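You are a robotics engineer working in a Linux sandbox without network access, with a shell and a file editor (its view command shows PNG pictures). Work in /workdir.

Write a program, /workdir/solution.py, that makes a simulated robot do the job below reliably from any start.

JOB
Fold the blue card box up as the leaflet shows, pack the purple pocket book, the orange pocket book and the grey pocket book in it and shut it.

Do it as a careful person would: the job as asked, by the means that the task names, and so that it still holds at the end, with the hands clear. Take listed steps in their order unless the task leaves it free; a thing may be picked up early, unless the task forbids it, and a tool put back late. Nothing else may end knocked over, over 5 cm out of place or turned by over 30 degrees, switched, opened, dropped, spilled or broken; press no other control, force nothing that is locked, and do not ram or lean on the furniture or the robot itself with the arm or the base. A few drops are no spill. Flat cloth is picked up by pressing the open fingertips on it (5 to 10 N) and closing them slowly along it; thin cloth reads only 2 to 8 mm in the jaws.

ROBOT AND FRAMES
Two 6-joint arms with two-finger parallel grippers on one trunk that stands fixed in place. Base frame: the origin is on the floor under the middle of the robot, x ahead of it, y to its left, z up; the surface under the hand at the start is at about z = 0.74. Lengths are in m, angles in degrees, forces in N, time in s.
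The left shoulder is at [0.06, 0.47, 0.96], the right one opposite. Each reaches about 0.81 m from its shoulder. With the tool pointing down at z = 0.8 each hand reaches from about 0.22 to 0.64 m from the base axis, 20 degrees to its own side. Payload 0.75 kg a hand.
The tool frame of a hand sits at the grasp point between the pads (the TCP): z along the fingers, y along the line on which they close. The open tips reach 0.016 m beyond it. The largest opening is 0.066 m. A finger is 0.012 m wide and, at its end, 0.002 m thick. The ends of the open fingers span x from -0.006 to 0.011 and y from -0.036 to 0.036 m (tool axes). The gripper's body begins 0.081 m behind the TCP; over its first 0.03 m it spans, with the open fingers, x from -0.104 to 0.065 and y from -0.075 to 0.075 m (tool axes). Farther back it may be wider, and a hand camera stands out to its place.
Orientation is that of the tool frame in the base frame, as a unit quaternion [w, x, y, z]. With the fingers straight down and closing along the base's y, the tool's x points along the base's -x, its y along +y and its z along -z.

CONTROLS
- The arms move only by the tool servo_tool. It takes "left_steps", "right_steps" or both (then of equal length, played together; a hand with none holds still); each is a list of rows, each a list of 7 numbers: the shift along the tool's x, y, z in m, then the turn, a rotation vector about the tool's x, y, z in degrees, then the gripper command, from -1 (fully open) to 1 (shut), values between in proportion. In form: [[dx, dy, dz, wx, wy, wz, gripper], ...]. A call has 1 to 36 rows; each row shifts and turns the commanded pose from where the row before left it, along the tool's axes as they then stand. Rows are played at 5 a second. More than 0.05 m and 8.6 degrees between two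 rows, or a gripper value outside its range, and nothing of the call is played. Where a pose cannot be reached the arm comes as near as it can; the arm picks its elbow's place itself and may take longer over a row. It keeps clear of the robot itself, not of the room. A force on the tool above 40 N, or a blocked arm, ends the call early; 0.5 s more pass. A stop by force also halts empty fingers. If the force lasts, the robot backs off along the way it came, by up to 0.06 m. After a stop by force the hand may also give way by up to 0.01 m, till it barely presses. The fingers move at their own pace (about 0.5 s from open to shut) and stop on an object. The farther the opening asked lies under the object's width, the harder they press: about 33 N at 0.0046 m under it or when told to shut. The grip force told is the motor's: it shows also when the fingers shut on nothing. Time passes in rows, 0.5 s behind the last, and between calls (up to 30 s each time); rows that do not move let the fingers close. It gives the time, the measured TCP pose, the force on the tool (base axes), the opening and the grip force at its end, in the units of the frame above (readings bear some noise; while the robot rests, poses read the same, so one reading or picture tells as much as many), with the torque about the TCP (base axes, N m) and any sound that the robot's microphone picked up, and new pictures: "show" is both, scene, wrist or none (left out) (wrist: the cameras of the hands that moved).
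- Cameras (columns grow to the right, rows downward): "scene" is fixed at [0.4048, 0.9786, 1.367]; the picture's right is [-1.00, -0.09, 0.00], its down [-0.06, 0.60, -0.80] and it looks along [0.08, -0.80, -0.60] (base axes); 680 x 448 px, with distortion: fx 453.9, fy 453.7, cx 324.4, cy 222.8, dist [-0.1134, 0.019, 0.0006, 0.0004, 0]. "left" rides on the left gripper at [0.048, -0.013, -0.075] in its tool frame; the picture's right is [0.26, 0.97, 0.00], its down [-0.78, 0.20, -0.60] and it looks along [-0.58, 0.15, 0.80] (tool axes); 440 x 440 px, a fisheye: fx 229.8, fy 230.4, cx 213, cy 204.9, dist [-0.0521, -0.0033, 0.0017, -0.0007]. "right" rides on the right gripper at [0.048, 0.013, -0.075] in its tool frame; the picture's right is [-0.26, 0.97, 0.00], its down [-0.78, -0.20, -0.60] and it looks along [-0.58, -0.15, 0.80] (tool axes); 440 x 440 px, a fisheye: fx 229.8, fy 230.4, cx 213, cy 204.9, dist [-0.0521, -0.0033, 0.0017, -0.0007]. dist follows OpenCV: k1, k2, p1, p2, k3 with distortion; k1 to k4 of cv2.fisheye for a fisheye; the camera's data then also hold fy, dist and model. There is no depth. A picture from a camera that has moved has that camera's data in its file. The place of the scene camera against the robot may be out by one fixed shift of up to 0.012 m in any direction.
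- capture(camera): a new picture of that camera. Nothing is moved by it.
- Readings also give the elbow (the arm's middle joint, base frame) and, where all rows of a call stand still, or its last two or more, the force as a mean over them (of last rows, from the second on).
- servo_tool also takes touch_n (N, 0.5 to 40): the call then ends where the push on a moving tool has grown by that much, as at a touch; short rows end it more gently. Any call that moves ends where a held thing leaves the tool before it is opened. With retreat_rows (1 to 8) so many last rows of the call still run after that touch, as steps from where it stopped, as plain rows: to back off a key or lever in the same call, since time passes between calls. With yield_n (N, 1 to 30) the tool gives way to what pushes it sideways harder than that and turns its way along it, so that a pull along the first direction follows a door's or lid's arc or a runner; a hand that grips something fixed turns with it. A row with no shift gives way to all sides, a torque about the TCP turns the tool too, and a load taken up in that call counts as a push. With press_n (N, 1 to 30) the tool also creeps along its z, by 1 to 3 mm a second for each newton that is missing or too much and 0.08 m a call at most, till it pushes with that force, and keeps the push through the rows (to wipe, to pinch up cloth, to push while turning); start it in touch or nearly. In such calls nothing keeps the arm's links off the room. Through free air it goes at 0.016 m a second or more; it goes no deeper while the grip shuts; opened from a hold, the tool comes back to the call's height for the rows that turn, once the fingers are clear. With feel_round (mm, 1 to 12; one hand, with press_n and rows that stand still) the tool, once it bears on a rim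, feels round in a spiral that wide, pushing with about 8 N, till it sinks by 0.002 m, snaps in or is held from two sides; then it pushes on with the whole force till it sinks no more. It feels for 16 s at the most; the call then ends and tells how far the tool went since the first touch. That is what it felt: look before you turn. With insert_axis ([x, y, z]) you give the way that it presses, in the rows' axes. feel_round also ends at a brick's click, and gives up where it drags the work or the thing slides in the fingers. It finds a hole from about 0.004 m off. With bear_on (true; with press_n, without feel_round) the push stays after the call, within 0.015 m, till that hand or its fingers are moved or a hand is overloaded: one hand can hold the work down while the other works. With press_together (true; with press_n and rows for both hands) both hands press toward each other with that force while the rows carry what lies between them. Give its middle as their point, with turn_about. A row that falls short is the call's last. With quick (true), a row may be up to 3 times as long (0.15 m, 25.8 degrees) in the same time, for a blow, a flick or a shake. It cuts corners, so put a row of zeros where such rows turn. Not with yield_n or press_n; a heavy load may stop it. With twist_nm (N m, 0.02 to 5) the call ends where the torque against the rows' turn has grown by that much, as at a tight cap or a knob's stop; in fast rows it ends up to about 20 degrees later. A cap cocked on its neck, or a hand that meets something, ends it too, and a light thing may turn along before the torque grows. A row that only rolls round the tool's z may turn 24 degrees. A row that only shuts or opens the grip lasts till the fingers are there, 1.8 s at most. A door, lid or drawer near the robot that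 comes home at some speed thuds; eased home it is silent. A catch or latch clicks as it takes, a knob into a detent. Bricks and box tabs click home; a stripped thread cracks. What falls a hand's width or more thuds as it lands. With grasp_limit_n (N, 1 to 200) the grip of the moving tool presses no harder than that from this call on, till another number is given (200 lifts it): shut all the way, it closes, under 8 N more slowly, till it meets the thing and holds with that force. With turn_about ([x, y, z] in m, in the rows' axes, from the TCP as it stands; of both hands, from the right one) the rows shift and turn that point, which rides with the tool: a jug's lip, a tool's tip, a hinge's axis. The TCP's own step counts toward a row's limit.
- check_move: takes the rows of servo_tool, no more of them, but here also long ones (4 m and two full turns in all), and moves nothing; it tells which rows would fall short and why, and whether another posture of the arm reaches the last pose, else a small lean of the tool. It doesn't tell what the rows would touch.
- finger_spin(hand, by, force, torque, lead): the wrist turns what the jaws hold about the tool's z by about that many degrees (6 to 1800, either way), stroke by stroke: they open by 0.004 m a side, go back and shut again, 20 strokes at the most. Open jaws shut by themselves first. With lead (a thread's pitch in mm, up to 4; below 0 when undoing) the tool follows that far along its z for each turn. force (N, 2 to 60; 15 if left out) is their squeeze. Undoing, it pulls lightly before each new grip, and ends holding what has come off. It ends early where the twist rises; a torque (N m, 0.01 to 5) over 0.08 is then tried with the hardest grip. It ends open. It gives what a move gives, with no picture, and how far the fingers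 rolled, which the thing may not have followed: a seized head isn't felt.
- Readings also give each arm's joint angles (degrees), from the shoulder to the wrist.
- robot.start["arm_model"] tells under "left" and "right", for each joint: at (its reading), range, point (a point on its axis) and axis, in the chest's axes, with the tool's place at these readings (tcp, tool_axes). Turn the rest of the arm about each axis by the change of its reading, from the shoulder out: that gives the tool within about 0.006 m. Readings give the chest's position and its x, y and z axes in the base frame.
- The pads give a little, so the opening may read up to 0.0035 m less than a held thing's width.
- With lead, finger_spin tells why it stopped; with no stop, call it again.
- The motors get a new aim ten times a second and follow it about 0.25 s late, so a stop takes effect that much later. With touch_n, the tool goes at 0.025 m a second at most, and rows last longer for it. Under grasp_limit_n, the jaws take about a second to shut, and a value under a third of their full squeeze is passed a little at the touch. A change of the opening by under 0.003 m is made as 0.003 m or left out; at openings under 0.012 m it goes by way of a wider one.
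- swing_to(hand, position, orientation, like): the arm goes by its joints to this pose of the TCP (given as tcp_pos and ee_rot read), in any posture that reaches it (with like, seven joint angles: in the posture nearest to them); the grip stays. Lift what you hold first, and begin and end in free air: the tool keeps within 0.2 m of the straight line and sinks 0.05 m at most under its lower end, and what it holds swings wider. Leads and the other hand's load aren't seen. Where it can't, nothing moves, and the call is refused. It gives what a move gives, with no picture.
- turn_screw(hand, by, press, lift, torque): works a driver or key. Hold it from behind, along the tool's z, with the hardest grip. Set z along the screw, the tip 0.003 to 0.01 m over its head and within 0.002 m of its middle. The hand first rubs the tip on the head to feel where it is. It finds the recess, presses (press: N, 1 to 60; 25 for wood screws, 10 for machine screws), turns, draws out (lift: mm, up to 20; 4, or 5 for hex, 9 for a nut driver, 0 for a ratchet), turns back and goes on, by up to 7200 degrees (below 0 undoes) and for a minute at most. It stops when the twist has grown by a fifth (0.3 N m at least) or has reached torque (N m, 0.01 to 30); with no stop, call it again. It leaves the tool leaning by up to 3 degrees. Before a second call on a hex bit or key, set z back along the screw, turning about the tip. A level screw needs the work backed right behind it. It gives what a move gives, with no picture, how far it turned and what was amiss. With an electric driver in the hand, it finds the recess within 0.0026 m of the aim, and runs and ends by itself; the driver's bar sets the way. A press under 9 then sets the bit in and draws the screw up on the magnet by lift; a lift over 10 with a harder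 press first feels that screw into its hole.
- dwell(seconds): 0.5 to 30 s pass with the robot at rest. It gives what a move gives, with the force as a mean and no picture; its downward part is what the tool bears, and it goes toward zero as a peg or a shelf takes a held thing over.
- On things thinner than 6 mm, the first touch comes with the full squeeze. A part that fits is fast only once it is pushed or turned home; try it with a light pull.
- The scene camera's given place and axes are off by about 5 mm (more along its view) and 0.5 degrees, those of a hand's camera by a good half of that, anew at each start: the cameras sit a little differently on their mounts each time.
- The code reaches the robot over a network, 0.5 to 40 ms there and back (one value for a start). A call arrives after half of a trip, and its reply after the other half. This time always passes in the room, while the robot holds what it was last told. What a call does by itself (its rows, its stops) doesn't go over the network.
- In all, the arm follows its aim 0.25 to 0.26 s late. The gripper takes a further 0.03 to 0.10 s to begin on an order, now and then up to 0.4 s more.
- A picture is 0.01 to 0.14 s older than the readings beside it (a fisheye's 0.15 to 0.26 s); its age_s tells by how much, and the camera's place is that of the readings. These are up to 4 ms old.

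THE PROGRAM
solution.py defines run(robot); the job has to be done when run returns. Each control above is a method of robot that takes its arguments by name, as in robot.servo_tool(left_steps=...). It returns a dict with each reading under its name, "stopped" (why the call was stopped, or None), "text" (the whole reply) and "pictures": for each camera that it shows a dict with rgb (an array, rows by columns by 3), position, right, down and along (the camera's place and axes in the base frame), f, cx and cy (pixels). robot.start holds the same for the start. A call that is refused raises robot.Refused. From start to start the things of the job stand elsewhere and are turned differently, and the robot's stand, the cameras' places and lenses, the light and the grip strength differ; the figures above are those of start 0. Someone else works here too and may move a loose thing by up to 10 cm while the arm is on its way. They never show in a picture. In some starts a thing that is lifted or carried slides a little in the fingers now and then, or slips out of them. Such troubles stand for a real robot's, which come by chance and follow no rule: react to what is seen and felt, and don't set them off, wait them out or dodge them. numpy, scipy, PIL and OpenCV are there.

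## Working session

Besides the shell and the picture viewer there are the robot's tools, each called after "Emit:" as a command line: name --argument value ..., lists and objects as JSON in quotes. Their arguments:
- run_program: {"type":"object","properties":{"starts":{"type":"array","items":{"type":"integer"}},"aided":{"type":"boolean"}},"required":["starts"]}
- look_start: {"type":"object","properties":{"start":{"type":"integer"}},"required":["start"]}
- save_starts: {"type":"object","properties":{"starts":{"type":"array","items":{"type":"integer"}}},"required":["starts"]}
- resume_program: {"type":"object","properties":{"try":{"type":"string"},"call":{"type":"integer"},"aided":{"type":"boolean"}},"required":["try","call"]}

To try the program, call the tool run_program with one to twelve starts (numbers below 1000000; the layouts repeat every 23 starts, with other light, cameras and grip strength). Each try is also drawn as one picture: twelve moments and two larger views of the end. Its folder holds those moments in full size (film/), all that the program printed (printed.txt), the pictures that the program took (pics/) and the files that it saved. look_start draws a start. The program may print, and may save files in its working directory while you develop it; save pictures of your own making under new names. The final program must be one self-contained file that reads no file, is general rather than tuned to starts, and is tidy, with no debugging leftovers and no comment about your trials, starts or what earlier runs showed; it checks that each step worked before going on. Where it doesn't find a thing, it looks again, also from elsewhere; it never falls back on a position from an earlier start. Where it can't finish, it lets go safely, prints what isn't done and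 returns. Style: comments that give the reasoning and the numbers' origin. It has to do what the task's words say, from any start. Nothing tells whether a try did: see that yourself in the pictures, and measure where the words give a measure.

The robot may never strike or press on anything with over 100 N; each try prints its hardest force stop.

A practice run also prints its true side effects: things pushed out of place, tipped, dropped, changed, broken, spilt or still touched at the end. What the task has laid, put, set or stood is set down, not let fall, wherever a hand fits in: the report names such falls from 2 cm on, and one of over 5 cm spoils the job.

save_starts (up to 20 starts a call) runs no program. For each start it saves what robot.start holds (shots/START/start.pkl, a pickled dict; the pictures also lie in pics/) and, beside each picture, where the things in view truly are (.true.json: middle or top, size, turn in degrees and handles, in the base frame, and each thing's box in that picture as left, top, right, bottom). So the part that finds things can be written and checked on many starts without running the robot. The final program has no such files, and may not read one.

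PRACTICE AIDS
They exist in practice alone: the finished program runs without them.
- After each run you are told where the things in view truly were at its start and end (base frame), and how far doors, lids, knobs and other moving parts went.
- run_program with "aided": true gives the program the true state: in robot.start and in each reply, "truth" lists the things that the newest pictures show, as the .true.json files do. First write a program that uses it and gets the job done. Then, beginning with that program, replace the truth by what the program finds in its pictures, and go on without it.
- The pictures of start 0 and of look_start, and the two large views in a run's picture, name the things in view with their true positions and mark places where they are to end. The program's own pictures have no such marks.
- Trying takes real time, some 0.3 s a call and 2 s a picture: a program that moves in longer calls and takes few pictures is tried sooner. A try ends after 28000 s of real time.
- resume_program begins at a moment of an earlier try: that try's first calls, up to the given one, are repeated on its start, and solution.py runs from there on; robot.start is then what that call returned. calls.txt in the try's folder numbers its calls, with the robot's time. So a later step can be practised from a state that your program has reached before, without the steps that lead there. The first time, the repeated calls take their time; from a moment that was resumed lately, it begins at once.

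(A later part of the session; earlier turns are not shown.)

```bash
cd /workdir && cat src/75_pack.py src/50_survey.py dev/harness.py dev/hooks.py mk.py o.py ed.py
```

```text
# --------------------------------------------------------------------------------------- packing

class Packer(Folder):
    """Carrying the books."""

    @staticmethod
    def plan_carry(arm, book, goal, upright):
        """The least tilted hold across a book that serves at both ends: (hold, goal), or None.

        A book may be laid either way round. Only an `upright` hand fits between the box's walls."""
        tilts, sides = (range(-20, 21, 5), (-4, 0, 4)) if upright else (range(-45, 46, 5), range(-12, 13, 3))
        for tilt, side in sorted(((t, s) for t in tilts for s in sides), key=lambda lean: abs(lean[0]) + 4 * abs(lean[1])):
            holds = [tool_at((0, 0, max(6, 1.5 + 33 * sin(abs(side)))), rot_y(side) @ rot_x(tilt) @ axes(-Z, way * X)) for way in (1, -1)]
            plans = [(hold, goal @ pose(rot_z(turn))) for hold in holds for turn in (0, 180) if apply(hold, BODY)[:, 2].min() > 20]
            room = [min(arm.ease([T @ hold, up(65 if upright else 35) @ T @ hold]) for T in (book, end)) for hold, end in plans]
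            if max(room, default=0) > 3:
                return plans[np.argmax(room)]
        return None

    def plan_route(self, book, goal):
        """The arm, hold and end of a book's next move: to its goal, or else to a handier place on the table."""
        arms = (self.left, self.right)
        for arm in arms:
            plan = self.plan_carry(arm, book, goal, True)
            if plan:
                return (arm, *plan)
        things = [apply(other, BOOK_CORNERS) for other in self.books.values() if other is not book]
        room = self.table.room(things + [apply(self.box.place, np.vstack(self.box.corners()))], overhang=False)
        spots = [on_table(x, y, yaw) for x in range(260, 540, 20) for y in range(-140, 241, 20) for yaw in range(0, 180, 30)]
        outline = np.array([(x, y, 0) for x in (-36, 0, 36) for y in (-41, -14, 14, 41)])
        arms = [arm for arm in arms if self.plan_carry(arm, book, book, False)]
        for spot in sorted(spots, key=lambda T: np.linalg.norm(T[:2, 3] - (380, 40))):
            if arms and room(apply(spot, outline)) > 18 and self.plan_carry(self.left, pose(p=-12 * Y) @ spot, goal, True):
                for arm in arms:
                    plan = self.plan_carry(arm, book, spot, False)
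                    if plan:
                        return (arm, *plan)
        raise Failed("a book lies out of reach")

    def carry(self, arm, book, hold, goal):
        """Carry a book and set it down. Returns where it should now be looked for."""
        arm.go(up(20) @ book @ hold, self.headroom(), WIDE)
        arm.move(up(20) @ book @ hold, WIDE, speed=20, within=1.5)
        arm.follow([(book @ hold, None)], speed=6)
        arm.follow([(book @ hold, 0)], rest=5, grasp_limit_n=20)
        # It is carried no higher than it must be: over the blocks on the table, and over the walls on the way.
        rim = apply(self.box.place, np.vstack([apply(self.box.frame(name), RIMS[name][0]) for name in PANELS]))
        way = np.linspace(book[:2, 3], goal[:2, 3], 30)
        near = np.linalg.norm(rim[:, None, :2] - way, axis=-1).min(1) < 62
        height = rim[near, 2].max(initial=TABLE + 24) - TABLE + 20
        start, end = arm.raised(book @ hold, height), arm.raised(goal @ hold, height)
        say("carry", arm.name, "gap", round(arm.gap(), 1), "h", round(height), "tilt", np.round(np.degrees(np.arcsin(hold[:2, 2]))))
        last = book
        for move in (lambda: arm.follow([(start, None)], speed=15), lambda: arm.travel(end, straight=True),
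                     lambda: arm.move(up(8) @ goal @ hold, speed=15, within=1.5)):
            # The pads give, so a held book reads about a millimetre less than its width.
            if not 49 < arm.gap() < 57:
                arm.rise(self.headroom(), max(30, min(WIDE, arm.gap() + 6)))
                return last
            move()
            last = blend(last, on_table(*apply(arm.here(), TIP)[:2], 0), 0.5)
        arm.follow([(up(-1) @ goal @ hold, None)], speed=4)
        arm.follow([(goal @ hold, 59)], rest=2)
        arm.rise(self.headroom())
        return goal

    def bring(self, colour, spot, within):
        """Get a book to a spot in the box frame, from wherever it lies."""
        arm = self.right if self.whereabouts(colour)[1, 3] < -60 else self.left
        for _ in range(10):
            book = self.inspect(arm, colour, self.whereabouts(colour))
            if book is None:
                self.find_books([colour])
                arm = self.right if self.whereabouts(colour)[1, 3] < 0 else self.left
                continue
            self.note(colour, book)
            book, goal = self.whereabouts(colour), self.box.place @ spot
            miss = np.abs(apply(inverse(goal) @ book, BOOK_CORNERS)).max(0) - BOOK / 2
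            if miss[0] < within and miss[1] < 8:
                return
            seen_by, (arm, hold, end) = arm, self.plan_route(book, goal)
            # An arm takes a book only where its own camera has just seen it.
            if arm is not seen_by:
                continue
            end = self.attempt(self.carry, arm, book, hold, end)
            self.note(colour, on_table(*apply(arm.here(), TIP)[:2], 0) if end is None else end)
        raise Failed("the %s book does not get to its place" % colour)

    def weigh_down(self):
        """Lay the books on the open lid: without a weight the box runs away from the next folds."""
        def holds(option):
            way, tilt = option
            return [tool_at((x, 170, z), rot_x(tilt) @ axes(-Z, way * X)) for x in (-75, 75) for z in (9, 75)]

        self.reach((self.left, [(way, tilt) for way in (1, -1) for tilt in (0, -10, 10)], holds), pressed=[(0, 150, 0)])
        for colour, x in zip(PACKING_ORDER, (-75, 75, 0)):
            self.bring(colour, pose(p=(x, 170, CARD)), 7)
        self.see()

    def spread(self):
        """Open the jaws between the two outer books, which slides them apart for the third."""
        def tool(way, height):
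            return tool_at((0, 8, height), axes(-Z, way * X))

        way, = self.reach((self.use(self.left), (1, -1), lambda w: [tool(w, 80), tool(w, 8)]))
        self.approach(tool(way, 26), 26)
        self.play([(tool(way, 9), None)], speed=6)
        self.play([(tool(way, 9), opening) for opening in range(30, 63, 4)], rest=2)
        self.left.rise(self.headroom())

    def pack(self):
        """Lay the books side by side. The fingers widen upwards, so 56 mm is as far out as they go."""
        for colour, x in zip(PACKING_ORDER, (-56, 56, 0)):
            if x == 0:
                self.spread()
            self.bring(colour, pose(p=(x, 8, CARD)), 6)
        self.see()


# ----------------------------------------------------------------------- the box as it is folded

# Points along the rim of each panel's inner face, and points 1 mm farther along the rim.
RIMS = {name: np.array([points, points + np.cross(Z, normals)])
        for name, panel in PANELS.items() for points, normals in [edge_samples(np.array(panel[3]), 4.0)]}


def faces(box, eye, move):
    """For each panel, what takes its inner face to the face turned to the eye; cut edges are not blue."""
    frames = {name: move @ box.frame(name) for name in PANELS}
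    return {name: T if apply(inverse(T), eye)[2] > 0 else T @ up(-CARD) for name, T in frames.items()}


def cast(points, eye):
    """Where points appear on the table's plane, z = 0, when seen from `eye`."""
    return eye + (points - eye) * (eye[2] / np.maximum(eye[2] - points[..., 2:], 0.2 * eye[2]))


def silhouette(box, eye, low, size, step, move=np.eye(4)):
    """The box's outline on the table's plane as a mask."""
    mask = np.zeros((size, size), np.uint8)
    for name, T in faces(box, eye, move).items():
        cells = (cast(apply(T, [(x, y, CARD) for x, y in PANELS[name][3]]), eye)[:, :2] - low) / step
        cv2.fillConvexPoly(mask, cv2.convexHull(np.round(cells * 16).astype(np.int32)), 1, shift=4)
    return mask


def match_box(camera, box, loose, reach, turn):
    """The place, and the angles of the `loose` creases, whose outline best covers the blue.

    Also returns the share of the blue that this explains."""
    step, half = 2.5, 340.0
    low, size, margin = vec(-half, 50 - half), int(2 * half / step), int(reach / step)

    def evidence(margin):
        view = camera.plan_view(box.place, low - margin * step, low + (size + margin - 0.5) * step, step)
        masks = colour_masks(camera.tint(view))
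        return masks["card"].astype(np.float32) - masks["wood"], apply(inverse(box.place), camera.pose[:3, 3])

    for _ in range(2 if loose else 1):
        (blue, eye), best = evidence(margin), (-np.inf, None)
        for yaw in np.arange(-turn, turn + 1, 2):
            turned = about(50 * Y, rot_z(yaw))
            mask = silhouette(box, eye, low, size, step, turned)
            score = cv2.matchTemplate(blue, mask.astype(np.float32), cv2.TM_CCORR)
            row, column = np.unravel_index(np.argmax(score), score.shape)
            if score[row, column] > best[0]:
                best = (score[row, column], pose(p=vec(column - margin, row - margin, 0) * step) @ turned)
        box = Box(box.place @ best[1], box.angles)
        (blue, eye), margin, turn = evidence(0), 6, 2
        for name, angles in loose.items():
            # Of angles that look alike, the one nearest to what is expected wins.
            cost = cv2.contourArea(hull(PANELS[name][3])) / 2500
            box = max((box.folded({name: a}) for a in angles), key=lambda other: (
                (blue * silhouette(other, eye, low, size, step)).sum() - cost * abs(other.angles[name] - box.angles[name])))
    mask = silhouette(box, eye, low, size, step)
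    near = cv2.dilate(mask, np.ones((21, 21))) > 0
    wrong = ((blue < 0) & (mask > 0)).sum() + ((blue > 0) & near & (mask == 0)).sum()
    return box, 1 - (wrong + 50) / (((blue > 0) & near).sum() + 50)


def fit_box(camera, box, loose):
    """Refine the place and the folded creases on the box's outline against the table."""
    names = [name for name in PANELS if box.angles[name] or name in loose]
    doubt = vec(5, 5, 2, *(8 if name in loose else 2 for name in names))
    camera = camera.placed(inverse(box.place) @ camera.pose)
    eye, low = camera.pose[:3, 3], vec(-400, -350)

    def model(x):
        return box.folded({name: box.angles[name] + a for name, a in zip(names, x[3:])}), pose(rot_z(x[2]), (*x[:2], 0))

    def rims(x):
        other, move = model(x)
        return cast(np.concatenate([apply(T, RIMS[name]) for name, T in faces(other, eye, move).items()], 1), eye)

    x = np.zeros(len(doubt))
    for radius in (7, 5, 3, 2.5):
        (other, move), (points, ahead) = model(x), rims(x)
        normals = np.cross(ahead - points, Z)
        normals /= np.linalg.norm(normals, axis=1)[:, None] + 1e-9
        mask = silhouette(other, eye, low, 1600, 0.5, move)
        out, back = (camera.sample(mask, ((points + d * normals)[:, :2] - low) / 0.5).astype(int) for d in (0.8, -0.8))
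        outer = out != back
        pixels, normal, offset, found = card_edge(camera, points[outer], (normals * (back - out)[:, None])[outer], radius)
        J = np.column_stack([((camera.project(rims(x + d)[0][outer]) - pixels) * normal).sum(1) / 0.05
                             for d in 0.05 * np.eye(len(x))])
        change = np.zeros(len(x))
        for n in range(8):
            # Neighbouring points err alike, so each counts as a measurement to no better than 1 px.
            weight = found / (1 + ((offset - J @ change) / max(0.6, radius / (1 + n))) ** 2)
            change = np.linalg.solve(J.T @ (J * weight[:, None]) + np.diag(doubt ** -2.0),
                                     J.T @ (weight * offset) - x / doubt ** 2)
        x += change
    other, move = model(x)
    angles = {**box.angles, **{name: other.angles[name] for name in loose}}
    return Box(box.place @ move, angles), int((found & (np.abs(offset - J @ change) < 1)).sum())


# ------------------------------------------------------------------------------------- the table

def hull(points):
    return cv2.convexHull(np.asarray(points, np.float32)[:, :2].copy())


def inside(polygon, points):
    """How far the outermost of some points lies inside a polygon."""
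    return min(cv2.pointPolygonTest(polygon, (float(p[0]), float(p[1])), True) for p in points)


class Table:
    """A map of where the table is bare."""
    STEP, LOW, HIGH = 3.0, vec(100, -700), vec(900, 900)

    def __init__(self, cameras, blank, books):
        bare = seen = 0
        cells = np.stack(np.meshgrid(*(np.arange(a, b, self.STEP) for a, b in zip(self.LOW, self.HIGH))), -1)
        for camera in cameras:
            tint = camera.tint(camera.plan_view(on_table(0, 0, 0), self.LOW, self.HIGH, self.STEP))
            masks, eye = colour_masks(tint), camera.pose[:3, 3]
            steep = np.linalg.norm(cells - eye[:2], axis=-1) < 1.3 * (eye[2] - TABLE)
            # Wooden things differ from the table only in being lighter or darker than it.
            shade = np.clip(tint[..., 2] * 80 + 128, 0, 255).astype(np.uint8)
            odd = ~masks["wood"] | (cv2.absdiff(shade, cv2.medianBlur(shade, 21)) > 16)
            # Seams and knots in the wood are too thin to fill much of a 15 mm square.
            odd = cv2.blur(odd.astype(np.float32), (5, 5)) > 0.35
            valid = steep & (cv2.dilate(masks["none"].astype(np.uint8), np.ones((5, 5))) == 0)
            bare, seen = bare + (valid & ~odd), seen + valid
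        free = (bare > 0.5 * seen).astype(np.uint8)
        outline = apply(blank, np.c_[OUTLINE, np.zeros(len(OUTLINE))])
        for corners in [outline] + [apply(book, BOOK_CORNERS) for book in books]:
            self.paint(free, corners, 1, 21)
        self.free = free
        # Only where the blank lay flat is the table sure to bear a press. The box may also hang over
        # the table's edges between there and the robot's left arm.
        self.firm = hull(outline)
        self.air = np.zeros_like(free)
        self.paint(self.air, np.vstack([outline + (x, y, 0) for x in (0, -300) for y in (0, 300)]), 1, 21)
        self.paint(self.air, cells[cv2.erode(free, np.ones((21, 21))) > 0], 0, 0)

    def paint(self, image, points, value, margin):
        polygon = ((hull(points) - self.LOW) / self.STEP).astype(np.int32)
        cv2.fillConvexPoly(image, polygon, value)
        cv2.polylines(image, [polygon], True, value, int(2 * margin / self.STEP) + 1)

    def room(self, things, overhang):
        """A function that tells how far the nearest of some points is from anything in the way."""
        free = self.free | self.air if overhang else self.free.copy()
        for corners in things:
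            self.paint(free, corners, 0, 0)
        distance = cv2.distanceTransform(free, cv2.DIST_L2, 5) * self.STEP
        return lambda points: map_coordinates(distance, ((points[:, :2] - self.LOW) / self.STEP).T[::-1], order=0).min()


# ---- dev harness
import pickle, traceback, base64, zlib, time
np.set_printoptions(precision=2,suppress=True,linewidth=170)
LOG=[];OUT=[];STATES={}
def say(*a): OUT.append('#%d '%Link.n+' '.join(str(x) for x in a))
Link.n=0
_call=Link.call
def _logged(self,control,**kw):
    r=_call(self,control,**kw); Link.n+=1
    for l in r['text'].split('\n'):
        if re.search('sound|click|thud|heard|microph',l): say('SOUND',l[:120])
    LOG.append(dict(n=Link.n,control=control,kw=kw,r=r,arms={k:dict(off=a.offsets,mount=a.mount,cmd=a.command,all=pickle.loads(pickle.dumps({k:v for k,v in a.__dict__.items() if k!='link'}))) for k,a in getattr(self,'arms',{}).items()}))
    return r
Link.call=_logged
_ai=Arm.__init__
def _arm_init(self,link,name):
    _ai(self,link,name); link.__dict__.setdefault('arms',{})[name]=self
Arm.__init__=_arm_init
def tru(link):
    return {t['name'].replace('blue card box','').strip() or 'box':t for t in link.reply.get('truth',[])}
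SHORT={'left side':'LS','right side':'RS','left front ear':'LFE','right front ear':'RFE','left back ear':'LBE','right back ear':'RBE','front wall':'FW','wall top':'WT','inner wall':'IW','back wall':'BW','lid':'LID','lid flap':'FL','left lid wing':'LW','right lid wing':'RW'}
def angles(link):
    T=tru(link); s=' '.join('%s=%g'%(v,T[k]['now']) for k,v in SHORT.items() if k in T and abs(T[k]['now'])>0.4)
    b=T.get('box')
    return s+(' | box %s %g tilt %s'%(b['centre'],b['yaw'],b.get('tilt')) if b else ' | no box')
def checkpoint(name,link,**extra):
    STATES[name]=dict(n=Link.n,arms={k:{a:b for a,b in v.__dict__.items() if a!='link'} for k,v in link.arms.items()},extra=extra)
    STATES[name]=pickle.loads(pickle.dumps(STATES[name])); say('checkpoint',name)
def restore(robot):
    S=pickle.loads(zlib.decompress(base64.b64decode(RESUME))); link=Link(robot); Link.n=S['n']; link.arms={}
    for k,d in S['arms'].items():
        a=Arm.__new__(Arm); a.push=np.zeros(3); a.__dict__.update(d); a.link=link; link.arms[k]=a; a.__dict__.setdefault('aim',a.reading())
    return link,S['extra']
def run(robot):
    try: main(robot)
    except Exception: say(traceback.format_exc()); print('EXC')
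    pickle.dump(LOG,open('log.pkl','wb')); pickle.dump(STATES,open('states.pkl','wb')); open('out.txt','w').write('\n'.join(OUT)+'\n')
def rep(arm,box,tag,show='none'):
    g=float(np.clip(1-2*arm.opening/WIDE,-1,1))
    if show!='none': arm.link.call('servo_tool',show=show,**{arm.name+'_steps':[[0.]*6+[g]]})
    r=arm.link.reply; T=inverse(box)@arm.pose(); o=r[arm.name+'_opening']*1000
    f=lambda v:np.round(v,1)
    say(tag,'tips',f(apply(T,TIP+(0,-o/2,0))),f(apply(T,TIP+(0,o/2,0))),'open %.1f'%o,r[arm.name+'_grasp_force'],'F',np.round(box[:3,:3].T@r.get(arm.name+'_mean force') if 'mean force' in r['text'] else box[:3,:3].T@r[arm.name+'_contact_force']),angles(arm.link))
def tbox(link,box,ref):
    t=tru(link)['box']; return on_table(*(box[:2,3]+np.array(t['centre'][:2])*1000-ref),yaw_of(box))

FLAT={}
def true_box(link,box):
    """dev: the box state from the truth"""
    T=tru(link); P=[];Q=[]
    for k in PANELS:
        if k in T: box.angles[k]=T[k]['now']
    box.place=np.eye(4)
    for k,t in T.items():
        if k in CENTRES: P.append(apply(box.frame(k if k!='box' else 'base'),CENTRES[k])[:2]); Q.append(np.array(t['centre'][:2])*1000)
    P=np.array(P);Q=np.array(Q);p=P-P.mean(0);q=Q-Q.mean(0)
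    yaw=atan2((p[:,0]*q[:,1]-p[:,1]*q[:,0]).sum(),(p*q).sum())
    box.place=on_table(*(Q.mean(0)-rot_z(yaw)[:2,:2]@P.mean(0)),yaw)
    return box
CENTRES={'front wall': (0.3, -88.6, 1.5), 'wall top': (0.1, -115.8, 1.5), 'inner wall': (-0.2, -143.0, 1.5), 'back wall': (-0.0, 87.6, 1.5), 'lid': (0.1, 171.2, 1.5), 'lid flap': (-0.2, 249.3, 1.5), 'left side': (-130.4, -0.2, 1.5), 'left front ear': (-130.7, -90.1, 1.5), 'left back ear': (-130.4, 87.4, 1.5), 'left lid wing': (-119.7, 174.1, 1.5), 'box': (0.0, 0.0, 1.5)}
for _k,_v in list(CENTRES.items()):
    if _k.startswith('left'): CENTRES['right'+_k[4:]]=(-_v[0],_v[1],_v[2])
def true_book(link,c):
    t=tru(link).get(c+' pocket book'); return None if t is None else pose(rot_z(t['yaw']),np.array(t['centre'])*1000-Z*8)
def _check_box(self,box,agreement,n):
    T=tru(self.link)
    if 'box' not in T: say('see %.2f %d'%(agreement,n),{SHORT[k]:round(v) for k,v in box.angles.items() if v}); return
    t=true_box(self.link,Box(np.eye(4),box.angles)); d=inverse(t.place)@box.place
    say('see %.2f %d'%(agreement,n),'err',np.round(d[:2,3],1),'%.1f'%yaw_of(d),' '.join('%s%+.0f'%(SHORT[k].lower(),box.angles[k]-t.angles[k]) for k in SHORT if abs(box.angles[k]-t.angles[k])>1.5),angles(self.link))
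def _check_book(self,c,B,score):
    T=true_book(self.link,c)
    say(c,'%.2f'%score,B[:2,3].round(),*(() if T is None else ('err',(B-T)[:2,3].round(),round((yaw_of(B)-yaw_of(T)+90)%180-90))))
def _rep(self,tag,C=np.eye(4),arm=None): rep(arm or self.left,self.box.place@C,tag)
def _mark(self,name):
    d={k:v for k,v in self.__dict__.items() if k not in ('link','left','right','box','table')}
    checkpoint(name,self.link,d=d,box=dict(self.box.__dict__),table=dict(self.table.__dict__))
Bench.check_box=_check_box; Bench.check_book=_check_book; Bench.rep=_rep; Bench.mark=_mark
def revive(robot,cls):
    link,ex=restore(robot); J=cls.__new__(cls); J.__dict__.update(ex['d']); J.link=link; J.left=link.arms['left']; J.right=link.arms['right']
    J.box=Box(**ex['box']); J.table=Table.__new__(Table); J.table.__dict__.update(ex['table']); return J
import sys,glob,pickle,base64,zlib,os
# [UNTIL=x] mk.py experiment [run_dir checkpoint]
s=''.join(open(f).read() for f in sorted(glob.glob('src/*.py')))+open('dev/harness.py').read()+open('dev/hooks.py').read()
s+='UNTIL=%r\n'%os.environ.get('UNTIL')
if len(sys.argv)>2:
    d=glob.glob('runs/'+sys.argv[2]+'*')[0]
    S=pickle.load(open(f'{d}/states.pkl','rb'))[sys.argv[3]]
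    s+='FROM=%r\nRESUME=%r\n'%(sys.argv[3],base64.b64encode(zlib.compress(pickle.dumps(S)))); print('resume',d,'call',S['n'])
else: s+='RESUME=FROM=None\n'
open('solution.py','w').write(s+open(sys.argv[1]).read())
import sys,glob,re
# o.py [run glob|-] [from call] [regex]: compact log, only angles that changed
a=sys.argv[1:]+['']*3
d=sorted(glob.glob('/workdir/runs/*'))[-1] if a[0] in('','-') else glob.glob('/workdir/runs/'+a[0])[0]
last={};n=0;on=False;lb=''
for l in open(d+'/out.txt'):
    def f(m):
        k,v=m.group(1),float(m.group(2))
        if abs(last.get(k,0)-v)<1: return ''
        last[k]=v; return '%s=%.0f '%(k,v)
    if l[0]=='#': on=int(l.split()[0][1:])>=int(a[1] or 0)
    if not on or not re.search(a[2],l) or re.match(r'\s+[~^]+$|.*checkpoint',l): continue
    if l[0]==' ' and 'File' not in l: continue
    l=re.sub(r'\b([A-Z]{2,3})=(-?[\d.]+) ',f,l.rstrip())
    l=re.sub(r'\s+',' ',l).replace('[ ','[').replace(' ]',']').replace('tilt 0','').replace('. ',' ').replace('.]',']').replace('File "solution.py", ','')
    l=re.sub(r', 0\.74[12]','',l).replace('[0.','[.').replace(', 0.',' .').replace('| box ','|').replace('tips ','').replace('open ','o')
    if '|' in l:
        h,b=l.rsplit('|',1); l=h+('' if b==lb else '|'+b); lb=b
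    print(l[:200]); n+=1
    if n>70: print('...'); break
import glob
def sub(p,a,b):
    p=glob.glob('/workdir/src/%s*'%p)[0] if isinstance(p,int) else p
    s=open(p).read(); assert a in s,(p,a); open(p,'w').write(s.replace(a,b))
def cut(p,a,b,new):
    p=glob.glob('/workdir/src/%s*'%p)[0] if isinstance(p,int) else p
    s=open(p).read(); i=s.index(a); j=s.index(b,i+1) if b else len(s); open(p,'w').write(s[:i]+new+s[j:])
```

```bash
cd /workdir && sed -n 1,200p dev/job0.py | cut -c1-220 | sed -n 130,200p; cat src/30_cam.py; cat vw.py mock.py; ls runs 2>/dev/null | tail -3; ls
```

```text
        for t,u,o,l in ((t1+6,92,43,lean),(70,95,43,lean),(78,93,43,lean),(85,88,43,lean),(90,88,43,lean*.7),(90,100,43,lean*.3),(90,115,39,0),(90,135,32,0),(90,150,25,0),(90,165,18,0)):
            arm.follow([(P(t,max(u,u0+8),o,l),o)],speed=4,grasp_limit_n=200); self.rep(box.place,'push')
        arm.follow([(P(90,180,10),0)],rest=3); self.rep(box.place,'shut')
        self.link.call('dwell',seconds=3)
        arm.follow([(P(90,180,10),24)],rest=2); self.rep(box.place,'open'); arm.follow([(arm.here(),WIDE)]); arm.rise(100); say(angles(self.link))
    def true_book(self,name):
        self.link.call('capture',camera='scene'); t=tru(self.link)[name+' pocket book']; return pose(rot_z(t['yaw']),np.array(t['centre'])*1000-Z*8)
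    def carry(self,arm,B,goals,depth=11):
        best=None
        for al,t in sorted(((al,t) for al in range(-35,36,5) for t in (-10,-5,0,5,10)),key=lambda v:abs(v[0])+4*abs(v[1])):
            for f in (1,-1):
                H=tool_at((0,0,17-depth),rot_y(t)@rot_x(al)@axes(-Z,f*X))
                for G in goals:
                    for G in (G,G@pose(rot_z(180))):
                        e=min(ease(arm,[P@H,pose(p=Z*70)@P@H]) for P in (B,G))
                        if e>3 and (best is None or e>best[0]): best=(e,H,G,al,t)
            if best: break
        e,H,G,al,t=best; say('carry',e,al,t); up=lambda h:pose(p=Z*h)
        arm.rise(110); arm.travel(up(70)@B@H,WIDE); arm.move(up(20)@B@H,WIDE,within=1.5); arm.follow([(B@H,None)],speed=8)
        arm.follow([(B@H,0)],rest=5,grasp_limit_n=20); say('book gap',arm.gap())
        arm.follow([(up(70)@B@H,None)]); arm.travel(up(70)@G@H); arm.move(up(8)@G@H,within=1.5); arm.follow([(up(-1)@G@H,None)],speed=4)
        arm.follow([(G@H,59)],rest=2); arm.follow([(up(70)@G@H,None)])
    @again
    def lift(self):
        arm,box=self.arm,self.box; self.see(); a=box.angles; f0=a['lid flap']
        def G(lam,fl,up=0,f=None):
            f=f or flip; a['back wall']=min(lam,90); a['lid']=lam-a['back wall']; a['lid flap']=fl
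            return box.frame('lid flap')@tool_at((0,255+up,1.5),axes(-Y,f*Z))
        path=[(l,np.interp(l,[0,5,20,85],[f0,f0+20,115,50])) for l in np.arange(0,86,5)]
        flip=self.choose((1,-1),lambda f:[G(0,f0,60,f)]+[G(l,fl,0,f) for l,fl in path[::2]])
        self.over(G(0,f0,60),24); arm.move(G(0,f0,22),24,within=1.5); arm.follow([(G(0,f0),None)],speed=8)
        arm.follow([(G(0,f0),0)],rest=2,grasp_limit_n=200); self.rep(box.place,'grip')
        for k in (1,4,7,12): arm.follow([(G(*p),None) for p in path[k:k+(3 if k<7 else 5 if k<12 else 9)]],speed=8); self.rep(box.place,'lift')
        self.link.call('dwell',seconds=3)
        arm.follow([(G(l,135-l),None) for l in range(80,44,-5)],speed=15); self.rep(box.place,'back')
        arm.follow([(G(45,90),24)],rest=1); arm.follow([(G(45,90,40),None)]); say(angles(self.link))
    @again
    def shut(self):
        arm,box=self.arm,self.box; self.see(); a=box.angles; l0=a['back wall']+a['lid']*0.7
        def P(lam,o,lean=0,up=0,back=0,r=25,f=None):
            f=f or flip; a['back wall']=min(lam,90); a['lid']=lam-a['back wall']
            F=inverse(box.place)@box.frame('lid'); ridge=apply(F,(0,230,0))
            p=apply(F,(0,230-r,0)) if lam>90 else ridge-Z*r
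            return box.place@tool_at(p+Z*up+Y*back,rot_x(lean)@axes(-Z,f*Y),TIP+(0,f*o/2,0))
        flip=self.choose((1,-1),lambda f:[P(l0,WIDE,0,50,12,f=f),P(90,WIDE,f=f),P(160,28,17,f=f),P(180,28,f=f)])
        self.over(P(l0,WIDE,0,0,12),WIDE,190); arm.move(P(l0,WIDE,0,0,12),WIDE); self.rep(box.place,'behind')
        for lo,hi in ((l0,70),(70,90),(90,105),(105,125),(125,140)):
            arm.follow([(P(l,WIDE),None) for l in np.linspace(lo,hi,6)],speed=8); self.rep(box.place,'push')
        for l,o,lean in ((148,45,10),(154,28,17),(160,28,17),(166,28,17),(172,40,-10),(178,40,-10)):
            arm.follow([(P(l,o,lean),o)],speed=5); self.rep(box.place,'tuck')
        arm.follow([(P(180,40,-10),None)],push=-12*Z); self.rep(box.place,'press'); self.link.call('dwell',seconds=5)
        arm.rise(70); say(angles(self.link)); arm.rise(170); say(angles(self.link))
    @again
    def ridge(self):
        arm,box=self.arm,self.box; self.see()
        def P(up,f=None):
            f=f or flip
            return tool_at(apply(box.frame('wall top'),(0,-118.9,1.5))+Z*(up+1.5), box.place[:3,:3]@axes(-Z,f*X))
        flip=self.choose((1,-1),lambda f:[P(50,f),P(0,f)])
        self.over(P(0),WIDE,110); arm.move(P(6),WIDE,within=1.0); arm.follow([(P(0),None)],speed=2)
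        for F in (8,16,25):
            arm.follow([(P(-1),None)],push=-Z*F,rest=2); self.rep(box.place,'ridge %d'%F)
        self.link.call('dwell',seconds=2)
        arm.follow([(P(5),None),(P(60),None)]); say(angles(self.link))
    def haul(self,goal):
        arm,box=self.arm,self.box; self.see(); start=box.place
        def D(u,up=0,f=None): return blend(start,goal,u)@tool_at((0,-60.7,22+up),axes(-Z,(f or flip)*Y))
        flip=self.choose((1,-1),lambda f:[D(0,80,f),D(0,0,f),D(.5,0,f),D(1,0,f)])
        self.over(D(0),30); arm.move(D(0,38),30,within=2); arm.follow([(D(0),None)],speed=10); arm.follow([(D(0),0)],rest=2,grasp_limit_n=200)
        arm.follow([(D(1),None)],speed=10,turn_speed=3); self.rep(goal,'hauled')
        arm.follow([(D(1),30)],rest=1); arm.follow([(D(1,70),None)])
# --------------------------------------------------------------------------------------- cameras

class Camera:
    """A picture together with the camera that took it."""

    def __init__(self, picture):
        self.rgb = self.raw = np.asarray(picture["rgb"], np.float32)
        u, _, v = np.linalg.svd(np.column_stack([picture[k] for k in ("right", "down", "along")]))
        self.pose = pose(u @ v, np.array(picture["position"]) * 1000)
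        self.focal = vec(picture["f"], picture.get("fy", picture["f"]))
        self.centre = vec(picture["cx"], picture["cy"])
        self.dist = np.r_[picture.get("dist", []), np.zeros(5)]
        self.fisheye = picture.get("model") == "fisheye"
        wood = self.rgb[(blueness(self.rgb) < -0.18) & (self.rgb.sum(-1) > 200)]
        self.wood = np.median(wood, 0) if len(wood) > 200 else vec(220, 155, 80)

    def placed(self, T):
        other = copy.copy(self)
        other.pose = T
        return other

    def project(self, points, T=None):
        T = self.pose if T is None else T
        x, y, z = np.moveaxis((np.asarray(points, float) - T[:3, 3]) @ T[:3, :3], -1, 0)
        k = self.dist
        if self.fisheye:
            r = np.hypot(x, y) + 1e-9
            t = np.minimum(np.arctan2(r, z), 1.5)
            t2 = t * t
            s = t * (1 + t2 * (k[0] + t2 * (k[1] + t2 * (k[2] + t2 * k[3])))) / r
            u, v = x * s, y * s
        else:
            x, y = x / np.maximum(z, 1.0), y / np.maximum(z, 1.0)
            r2 = np.minimum(x * x + y * y, 2.0)
            s = 1 + r2 * (k[0] + r2 * (k[1] + r2 * k[4]))
            u = x * s + 2 * k[2] * x * y + k[3] * (r2 + 2 * x * x)
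            v = y * s + k[2] * (r2 + 2 * y * y) + 2 * k[3] * x * y
        return np.stack([u, v], -1) * self.focal + self.centre

    def sample(self, image, pixels):
        return map_coordinates(image, [pixels[..., 1], pixels[..., 0]], order=1)

    def tint(self, rgb):
        """Redness, blueness and brightness relative to the table's colour.

        Redness is the lack of green against any mix of wood and white, so glare leaves it alone."""
        r, g, b = np.moveaxis(rgb, -1, 0)
        total = r + g + b + 20
        redness = 8 * (b + (r - b) * (self.wood[1] - self.wood[2]) / (self.wood[0] - self.wood[2]) - g) / total
        return np.stack([redness, 2 * (blueness(rgb) - blueness(self.wood)), np.log(total / (self.wood.sum() + 20))], -1)

    def plan_view(self, frame, low, high, step):
        """The picture laid on the xy plane of a frame; rows run along y, columns along x."""
        gx, gy = np.meshgrid(np.arange(low[0], high[0], step), np.arange(low[1], high[1], step))
        pixels = self.project(apply(frame, np.stack([gx, gy, 0 * gx], -1))).astype(np.float32)
        return cv2.remap(self.rgb, pixels[..., 0], pixels[..., 1], cv2.INTER_LINEAR)


def blueness(rgb):
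    """About +0.3 on the card, -0.35 on the wood and 0 on grey and black, in any light."""
    return (rgb[..., 2] - rgb[..., 0]) / (rgb.sum(-1) + 20)


# vw.py run n1 n2 ... : pictures with the true model drawn
exec(open('L.py').read()); import sys
d=glob.glob('runs/'+sys.argv[1]+'*')[0]; N=list(map(int,sys.argv[2:])); ims=[]
for c in cams(d,min(N)-1):
    if c.n in N: ims.append(cv2.resize(c.raw[:290],None,fx=1.5,fy=1.5,interpolation=cv2.INTER_CUBIC))
sheet(ims,2)
# kinematic dry run: no physics, no pictures
exec(open('L.py').read())
import sys
exec(open('dev/hooks.py').read()); RESUME=FROM=UNTIL=None; exec(open(sys.argv[1]).read())
Arm.lag=lambda self,q,h: np.zeros(6)
class Mock:
    def __init__(s,i):
        s.start=dict(start(i)); s.i=i; s.t=0; s.warn=[]; s.calls=0; s.pics=0
    def servo_tool(s,**kw):
        s.calls+=1; r=dict(stopped=None,text='heard: click, click')
        for n in ('left','right'):
            if n+'_steps' not in kw: continue
            arm=s.link.arms[n]; q=arm.reading(); T=arm.forward(q); rows=kw[n+'_steps']; assert 0<len(rows)<=36; s.t+=len(rows)/5+.5
            for row in rows:
                T=T@pose(rot(row[3:6]),np.array(row[:3])*1000); q=arm.joints(T,q); hand=apply(T,HAND_POINTS)
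                bad=[k for k,b in dict(limit=(q<JOINT_MIN).any() or (q>JOINT_MAX).any(),stand=np.maximum(hand[:,0]-172,hand[:,2]-838).min()<0,table=hand[40:,2].min()<745,sing=abs(q[4])<5).items() if b]
                if bad:
                    w=n[0]+':'+bad[0]+'@'+'/'.join(f.name for f in traceback.extract_stack()[-9:-4] if f.name not in('<lambda>','attempt','main'))
                    if w not in s.warn: s.warn.append(w)
            o=(1-rows[-1][6])*33; st=[f.name for f in traceback.extract_stack()]
            if kw.get('grasp_limit_n')==9: o+=8
            if o<1: o=53 if 'carry' in st else 9 if 'roll' in st or 'slide' in st or 'seat_tabs' in st else 2
            r.update({n+'_joint angles':np.insert(q,2,0),n+'_tcp_pos':T[:3,3]/1000,n+'_opening':o/1000})
        return r
    def dwell(s,seconds): s.t+=seconds; return dict(text='',stopped=None)
def look(self): self.link.robot.pics+=1; self.link.robot.t+=1; return self
Arm.look=look
def find_things(self):
    r=self.link.robot; r.link=self.link; r.J=self; T=truth0(r.i); P=lambda t:on_table(*np.array(t['centre'][:2])*1000,t['yaw'])
    place=P(T['box']); self.box=Box(place); r.books={c:P(T[c+' pocket book']) for c in PACKING_ORDER}
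    self.use(self.left).park()
    for a in (self.left,self.right): self.survey(self.use(a),place)
    self.find_books(PACKING_ORDER)
    t=self.table=Table.__new__(Table); t.free=np.zeros((534,267),np.uint8); o=apply(place,np.c_[OUTLINE,0*OUTLINE[:,0]])
    t.paint(t.free,np.array([(x,y) for x in (min(215,o[:,0].min()),o[:,0].max()+40) for y in (-650,o[:,1].max())]),1,0)
    for k,v in T.items():
        if 'block' in k: t.paint(t.free,apply(P(v),BOOK_CORNERS*.6),0,5)
    t.paint(t.free,o,1,21); t.firm=hull(o); t.air=np.zeros_like(t.free); t.paint(t.air,np.vstack([o+(x,y,0) for x in (0,-300) for y in (0,300)]),1,21)
Bench.find_things=find_things
match_blank=lambda c,*a:(1,None); fit_blank=lambda *a:(0,0,0)
match_box=lambda c,box,*a:(box,1); fit_box=lambda c,box,*a:(box,99)
def find_book(c,colour,frame,reach):
    B=c.link.robot.books[colour]; J=c.link.robot.J
    return (J.whereabouts(colour) if J.table else B),0.9
Bench.check_box=Bench.check_book=Bench.rep=lambda *a,**k:None
Bench.mark=lambda s,n:say(n)
for i in (list(map(int,sys.argv[2:])) or range(23)):
    r=Mock(i); OUT.clear(); t0=time.time(); err=''
    try: main(r)
    except Failed as e: err='FAILED '+str(e)+' '+'/'.join(f.name for f in traceback.extract_tb(sys.exc_info()[2])[2:])
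    out=' '.join(w[1][:2]+w[2][0] if w[1]=='carry' else '>'+','.join(str(round(float(x))) for x in re.findall(r'-?[\d.]+',' '.join(w[2:]))) if w[1]=='slide' else w[1][:3] for w in map(str.split,OUT) if w[1] not in PACKING_ORDER+('SOUND',))
    out=re.sub('fou |sid |inn |fro |rol |loc cal cal cal ','',out)
    print(i,'%ds c%d'%(r.t,time.time()-t0),out,*r.warn,err,flush=True)
061_start2
062_start2
063_start2
L.py
cam.py
dev
ds.py
ed.py
fin0.py
fin1.py
fit0.py
fit1.py
fit2.py
fit3.py
fit4.py
fit5.py
idfit.py
idfit2.py
idfit3.py
kfit.py
mk.py
mock.py
o.py
o.sh
pics
runs
sheet.py
shots
solution.py
src
src_old
start0
t1.py
t2.py
t3.py
t4.py
t5.py
t6.py
v
vw.py
```

View /workdir/start0/pics/000_scene.png

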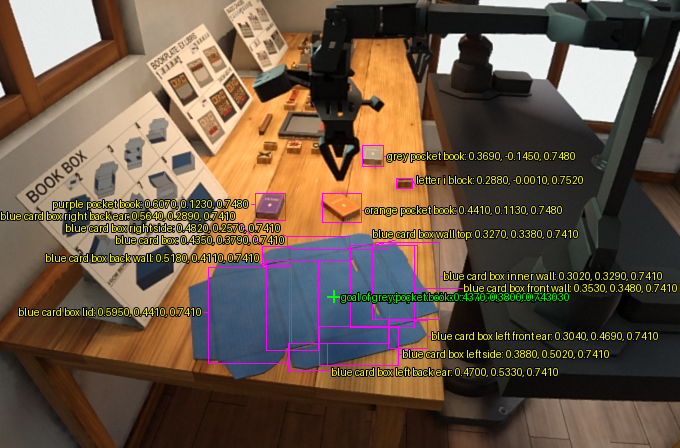

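```bash
cd /workdir && python3 o.py '063*' 285 | head -50; ls runs/063_start2 runs/063_start2/film; python3 o.py '062*' | tail -22
```

```text
#288 grey 0.80 [599 298] err [2 1] 0
#291 see 0.98 215 err [-0.8 1.1] 0.3 lfe+8 rfe+10 lbe+9 rbe+10 LS=92 RS=93 LFE=-34 RFE=-35 LBE=-34 RBE=-35 |[.43 .287] -87 
#294 see 0.98 164 err [-0.8 2.1] 0.0 lfe+8 lbe+9 rbe+10 
#301 right front ear grip [130.2 -95 32.7] [128.7 -96.1 32.6] o1.8 30.3 F [1 0 3] 
#303 turned [84.3 -19.8 29.9] [85.9 -18.9 29.9] o1.8 29.9 F [-5 -5 0] RFE=94 |[.5 .194] -142 
#310 see 0.83 0 err [-6.3 -11.7] 18.1 rs+2 lfe+8 rfe+36 lbe+9 rbe+10 RS=92 RFE=54 |[.47 .257] -111 
#310 see 0.99 190 err [-1.7 1.1] 0.3 lfe+8 rfe+37 lbe+9 rbe+10 
#313 see 0.99 227 err [-1.4 1.4] 0.3 rfe+37 lbe+9 
#321 right back ear grip [127.6 89.6 29.2] [126.2 90.6 29.1] o1.8 30.0 F [-3 -10 1] RBE=-36 |[.47 .258] -111 
#323 turned [83.9 26.4 29.5] [85.6 25.4 29.5] o2.0 29.6 F [2 9 -2] RBE=151 FW=1 BW=-2 LID=1 |[.469 .262 .743] -111 tilt 1
#330 see 0.99 217 err [-0.8 1.8] 0.5 rfe+37 lbe+9 rbe+2 RS=87 RBE=88 BW=-1 FL=1 |[.469 .262] -111 
#333 see 0.99 198 err [-1.1 2.2] 0.5 lfe+8 rfe+37 rbe+2 
#339 left back ear grip [-127.2 93.2 32.6] [-128.7 92.2 32.6] o1.8 29.9 F [-0 4 3] 
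#341 turned [-87 26 30.3] [-85.1 27.1 30.4] o2.2 30.4 F [-0 5 0] LS=93 LBE=150 |[.469 .263] -112 
#348 see 0.98 203 err [-1.8 1.4] 0.3 lfe+8 rfe+37 lbe+2 rbe+2 LS=86 LBE=88 |[.468 .264] -112 
#351 see 0.99 210 err [-1.5 0.8] 0.3 rfe+37 lbe+2 rbe+2 
#356 left front ear grip [-132.4 -96.1 30.5] [-133.9 -95.1 30.4] o1.8 29.8 F [-1 1 5] 
#358 turned [-85.5 -20.3 33] [-83.7 -21.3 33.1] o2.0 29.9 F [-0 -7 5] LS=92 LFE=151 BW=1 |[.469 .264 .743] -112 tilt 1
#365 see 0.99 124 err [-1.5 1] 0.3 rfe+37 lbe+3 rbe+2 LS=86 LFE=88 |[.468 .264] -112 
#372 wall top top 45 d=9 o=61.2/62.5 O=57.6 [-9.1 1.2 2.3] [30.1 1.1 42.1] o55.8 7.4 F [16 -1 26] WT=43 IW=15 
#378 see 0.99 74 err [-1.7 1.5] 0.5 lfe+2 rfe+37 lbe+3 rbe+2 wt-7 iw+8 WT=20 IW=-1 |[.469 .263] -112 
#384 wall top top 45 d=12 o=59.2/62.0 O=53.1 [-10.8 -0.4 2.4] [24.8 -0.3 38.6] o50.8 3.7 F [15 -1 24] WT=64 IW=12 |[.468 .263] -112 
#390 see 0.99 78 err [-1.7 1.3] 0.5 lfe+2 rfe+37 lbe+3 rbe+2 wt-6 iw+6 WT=34 IW=1 |[.47 .262] -112 
#398 wall top top 45 d=17 o=55.2/61.7 O=43.7 [-14.4 0 2.3] [7.8 -0.1 24.2] o31.2 0.0 F [14 -1 18] WT=98 IW=10 
#399 closed g=135 end=12.5 [-16.8 0.1 2.2] [-9.5 0.1 9.6] o10.4 0.0 F [17 -2 24] RS=90 RFE=77 WT=128 IW=5 |[.473 .261] -112 
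#407 see 0.96 157 err [-1.1 1.9] 0.4 rs-4 lfe+2 rfe+37 lbe+3 rbe+2 wt-6 iw+6 RFE=54 WT=74 IW=2 |[.477 .259] -112 
#409 the left arm was stopped in row 6 (left hand): the force on the tool passed its limit at 56 N (the readings are from after the stop); the commanded pose is now the measured one
#414 see 0.80 0 err [8.7 -52] -4.1 rs-4 lfe+2 rfe+37 lbe+3 rbe+2 wt+28 iw+10 bw-5 lid-7 WT=40 IW=-3 BW=5 LID=7 |[.479 .263 .839] -112 tilt 29
#414 see 0.86 13 err [-105.7 -108.7] -86.1 rs-4 lfe+2 rfe+37 lbe+3 rbe+2 fw+6 wt+28 iw+10 bw-5 lid-7 
#416 see 0.84 0 err [20.7 -46.9] 6.2 rs-4 lfe+2 rfe+37 lbe+3 rbe+2 wt+30 iw+10 bw-3 lid-3 FW=-1 WT=38 BW=3 LID=3 |[.474 .266 .872] -112 tilt 33
#416 see 0.82 0 err [-108.9 -118.2] -85.8 rs-4 lfe+2 rfe+37 lbe+3 rbe+2 fw+10 wt+30 iw+10 bw-3 lid-3 
#419 see 0.79 0 err [-57.4 -116.9] 95.5 rs-4 lfe+2 rfe+37 lbe+3 rbe+2 fw+2 wt+32 iw+10 FW=-2 WT=35 BW=1 LID=1 |[.381 .22 .904] 158 tilt 38
#419 see 0.80 0 err [10.1 -75.2] -0.5 rs-4 lfe+2 rfe+37 lbe+3 rbe+2 fw+2 wt+32 iw+10 
#419 Traceback (most recent call last):
 line 1572, in run
 line 1637, in main
 line 1628, in <lambda>
 line 1297, in fold
 line 1103, in see
<run_path>.Failed: the box does not look as it should

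runs/063_start2:
calls.txt
film
film.png
log.pkl
out.txt
pics
printed.txt
solution.py
states.pkl

runs/063_start2/film:
00_108s.png
01_131s.png
02_160s.png
03_190s.png
04_229s.png
05_273s.png
06_341s.png
07_402s.png
08_478s.png
09_566s.png
10_662s.png
11_760s.png
#215 right back ear grip [129.3 91.1 32.2] [130.7 90 32.2] o1.8 30.0 F [-4 -3 3] RBE=-38 
#217 turned [88.9 27.1 32.6] [87.2 28 32.6] o2.0 30.2 F [-5 -3 5] RS=92 RBE=151 FW=1 |[.4 .234] -80 tilt 1
#224 see 0.99 162 err [0 2] 0.3 rs+7 rfe+3 lbe+18 rbe-4 RS=87 RBE=88 |[.399 .234] -80 
#227 see 0.99 183 err [-0.4 2.1] 0.3 rs+7 lfe+18 rfe+3 rbe-4 
#232 left back ear grip [-129.5 89.3 32] [-130.8 88.1 32] o1.8 30.0 F [-1 -1 4] LS=92 |[.398 .235] -79 
#234 turned [-85.3 23.9 31.7] [-83.7 24.8 31.7] o1.8 29.9 F [4 4 -2] LBE=80 |[.315 .345 .743] -149 tilt 1
#241 see 0.45 0 err [13 86.1] 63.2 ls+4 rs+7 lfe+18 rfe+3 lbe+54 rbe-4 LS=89 LBE=36 |[.316 .345] -148 
#241 see 0.84 0 err [64.6 9.7] 31.2 ls+4 rs+7 lfe+18 rfe+3 lbe+54 rbe-4 
#243 see 0.44 0 err [10.9 81.5] 63.2 ls+4 rs+7 lfe+18 rfe+3 lbe+54 rbe-4 
#243 see 0.83 0 err [64.6 9.7] 31.2 ls+4 rs+7 lfe+18 rfe+3 lbe+54 rbe-4 
#246 see 0.41 0 err [23.5 113.3] 65.2 ls+4 rs+7 lfe+18 rfe+3 lbe+54 rbe-4 
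#246 see 0.81 0 err [67.8 12.3] 31.2 ls+4 rs+7 lfe+18 rfe+3 lbe+54 rbe-4 
#246 Traceback (most recent call last):
 line 1568, in run
 line 1633, in main
 line 1621, in <lambda>
 line 1335, in fold_ear
 line 1335, in <genexpr>
 line 1331, in stays
 line 1103, in see
<run_path>.Failed: the box does not look as it should
```

```bash
cd /workdir && cat L.py && python3 vw.py 063 310 330 348 365
```

```text
import glob
exec(''.join(open(f).read() for f in sorted(glob.glob('/workdir/src/*.py')))+open('/workdir/dev/harness.py').read())
import json
def last(): return sorted(glob.glob('/workdir/runs/*'))[-1]
def truth0(i):
    T={}
    for c in ['scene','left','right']:
        for t in json.load(open(f'/workdir/shots/{i}/pics/000_{c}.true.json'))['things']: T[t['name'].replace('blue card box','').strip() or 'box']=t
    return T
def start(i): return pickle.load(open(f'/workdir/shots/{i}/start.pkl','rb'))
class R: pass
def cams(d,lo=0):
    "all hand pictures of a run, placed as the program had them"
    i=int(d.split('start')[-1]); LOG=pickle.load(open(d+'/log.pkl','rb')); out=[]
    link=R(); link.reply={}
    for e in LOG:
        link.reply={**link.reply,**e['r']}
        for name in ('left','right'):
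            if name in e['r'].get('pictures',{}) and e['n']>lo and e['control']=='servo_tool':
                arm=Arm.__new__(Arm); arm.__dict__.update(e['arms'][name]['all']); arm.link=link
                link.call=lambda *a,**k:e['r']; c=arm.look(); c.n=e['n']; c.name=name; c.truth=tru(link); out.append(c)
    return out
def sheet(ims,cols,f='v/a.png',scale=1):
    h=max(i.shape[0] for i in ims); w=max(i.shape[1] for i in ims); rows=(len(ims)+cols-1)//cols
    S=np.zeros((h*rows,w*cols,3),np.uint8)
    for n,i in enumerate(ims): S[n//cols*h:n//cols*h+i.shape[0],n%cols*w:n%cols*w+i.shape[1]]=np.clip(i,0,255)
    cv2.imwrite(f,cv2.resize(S[...,::-1],None,fx=scale,fy=scale,interpolation=cv2.INTER_AREA))
```

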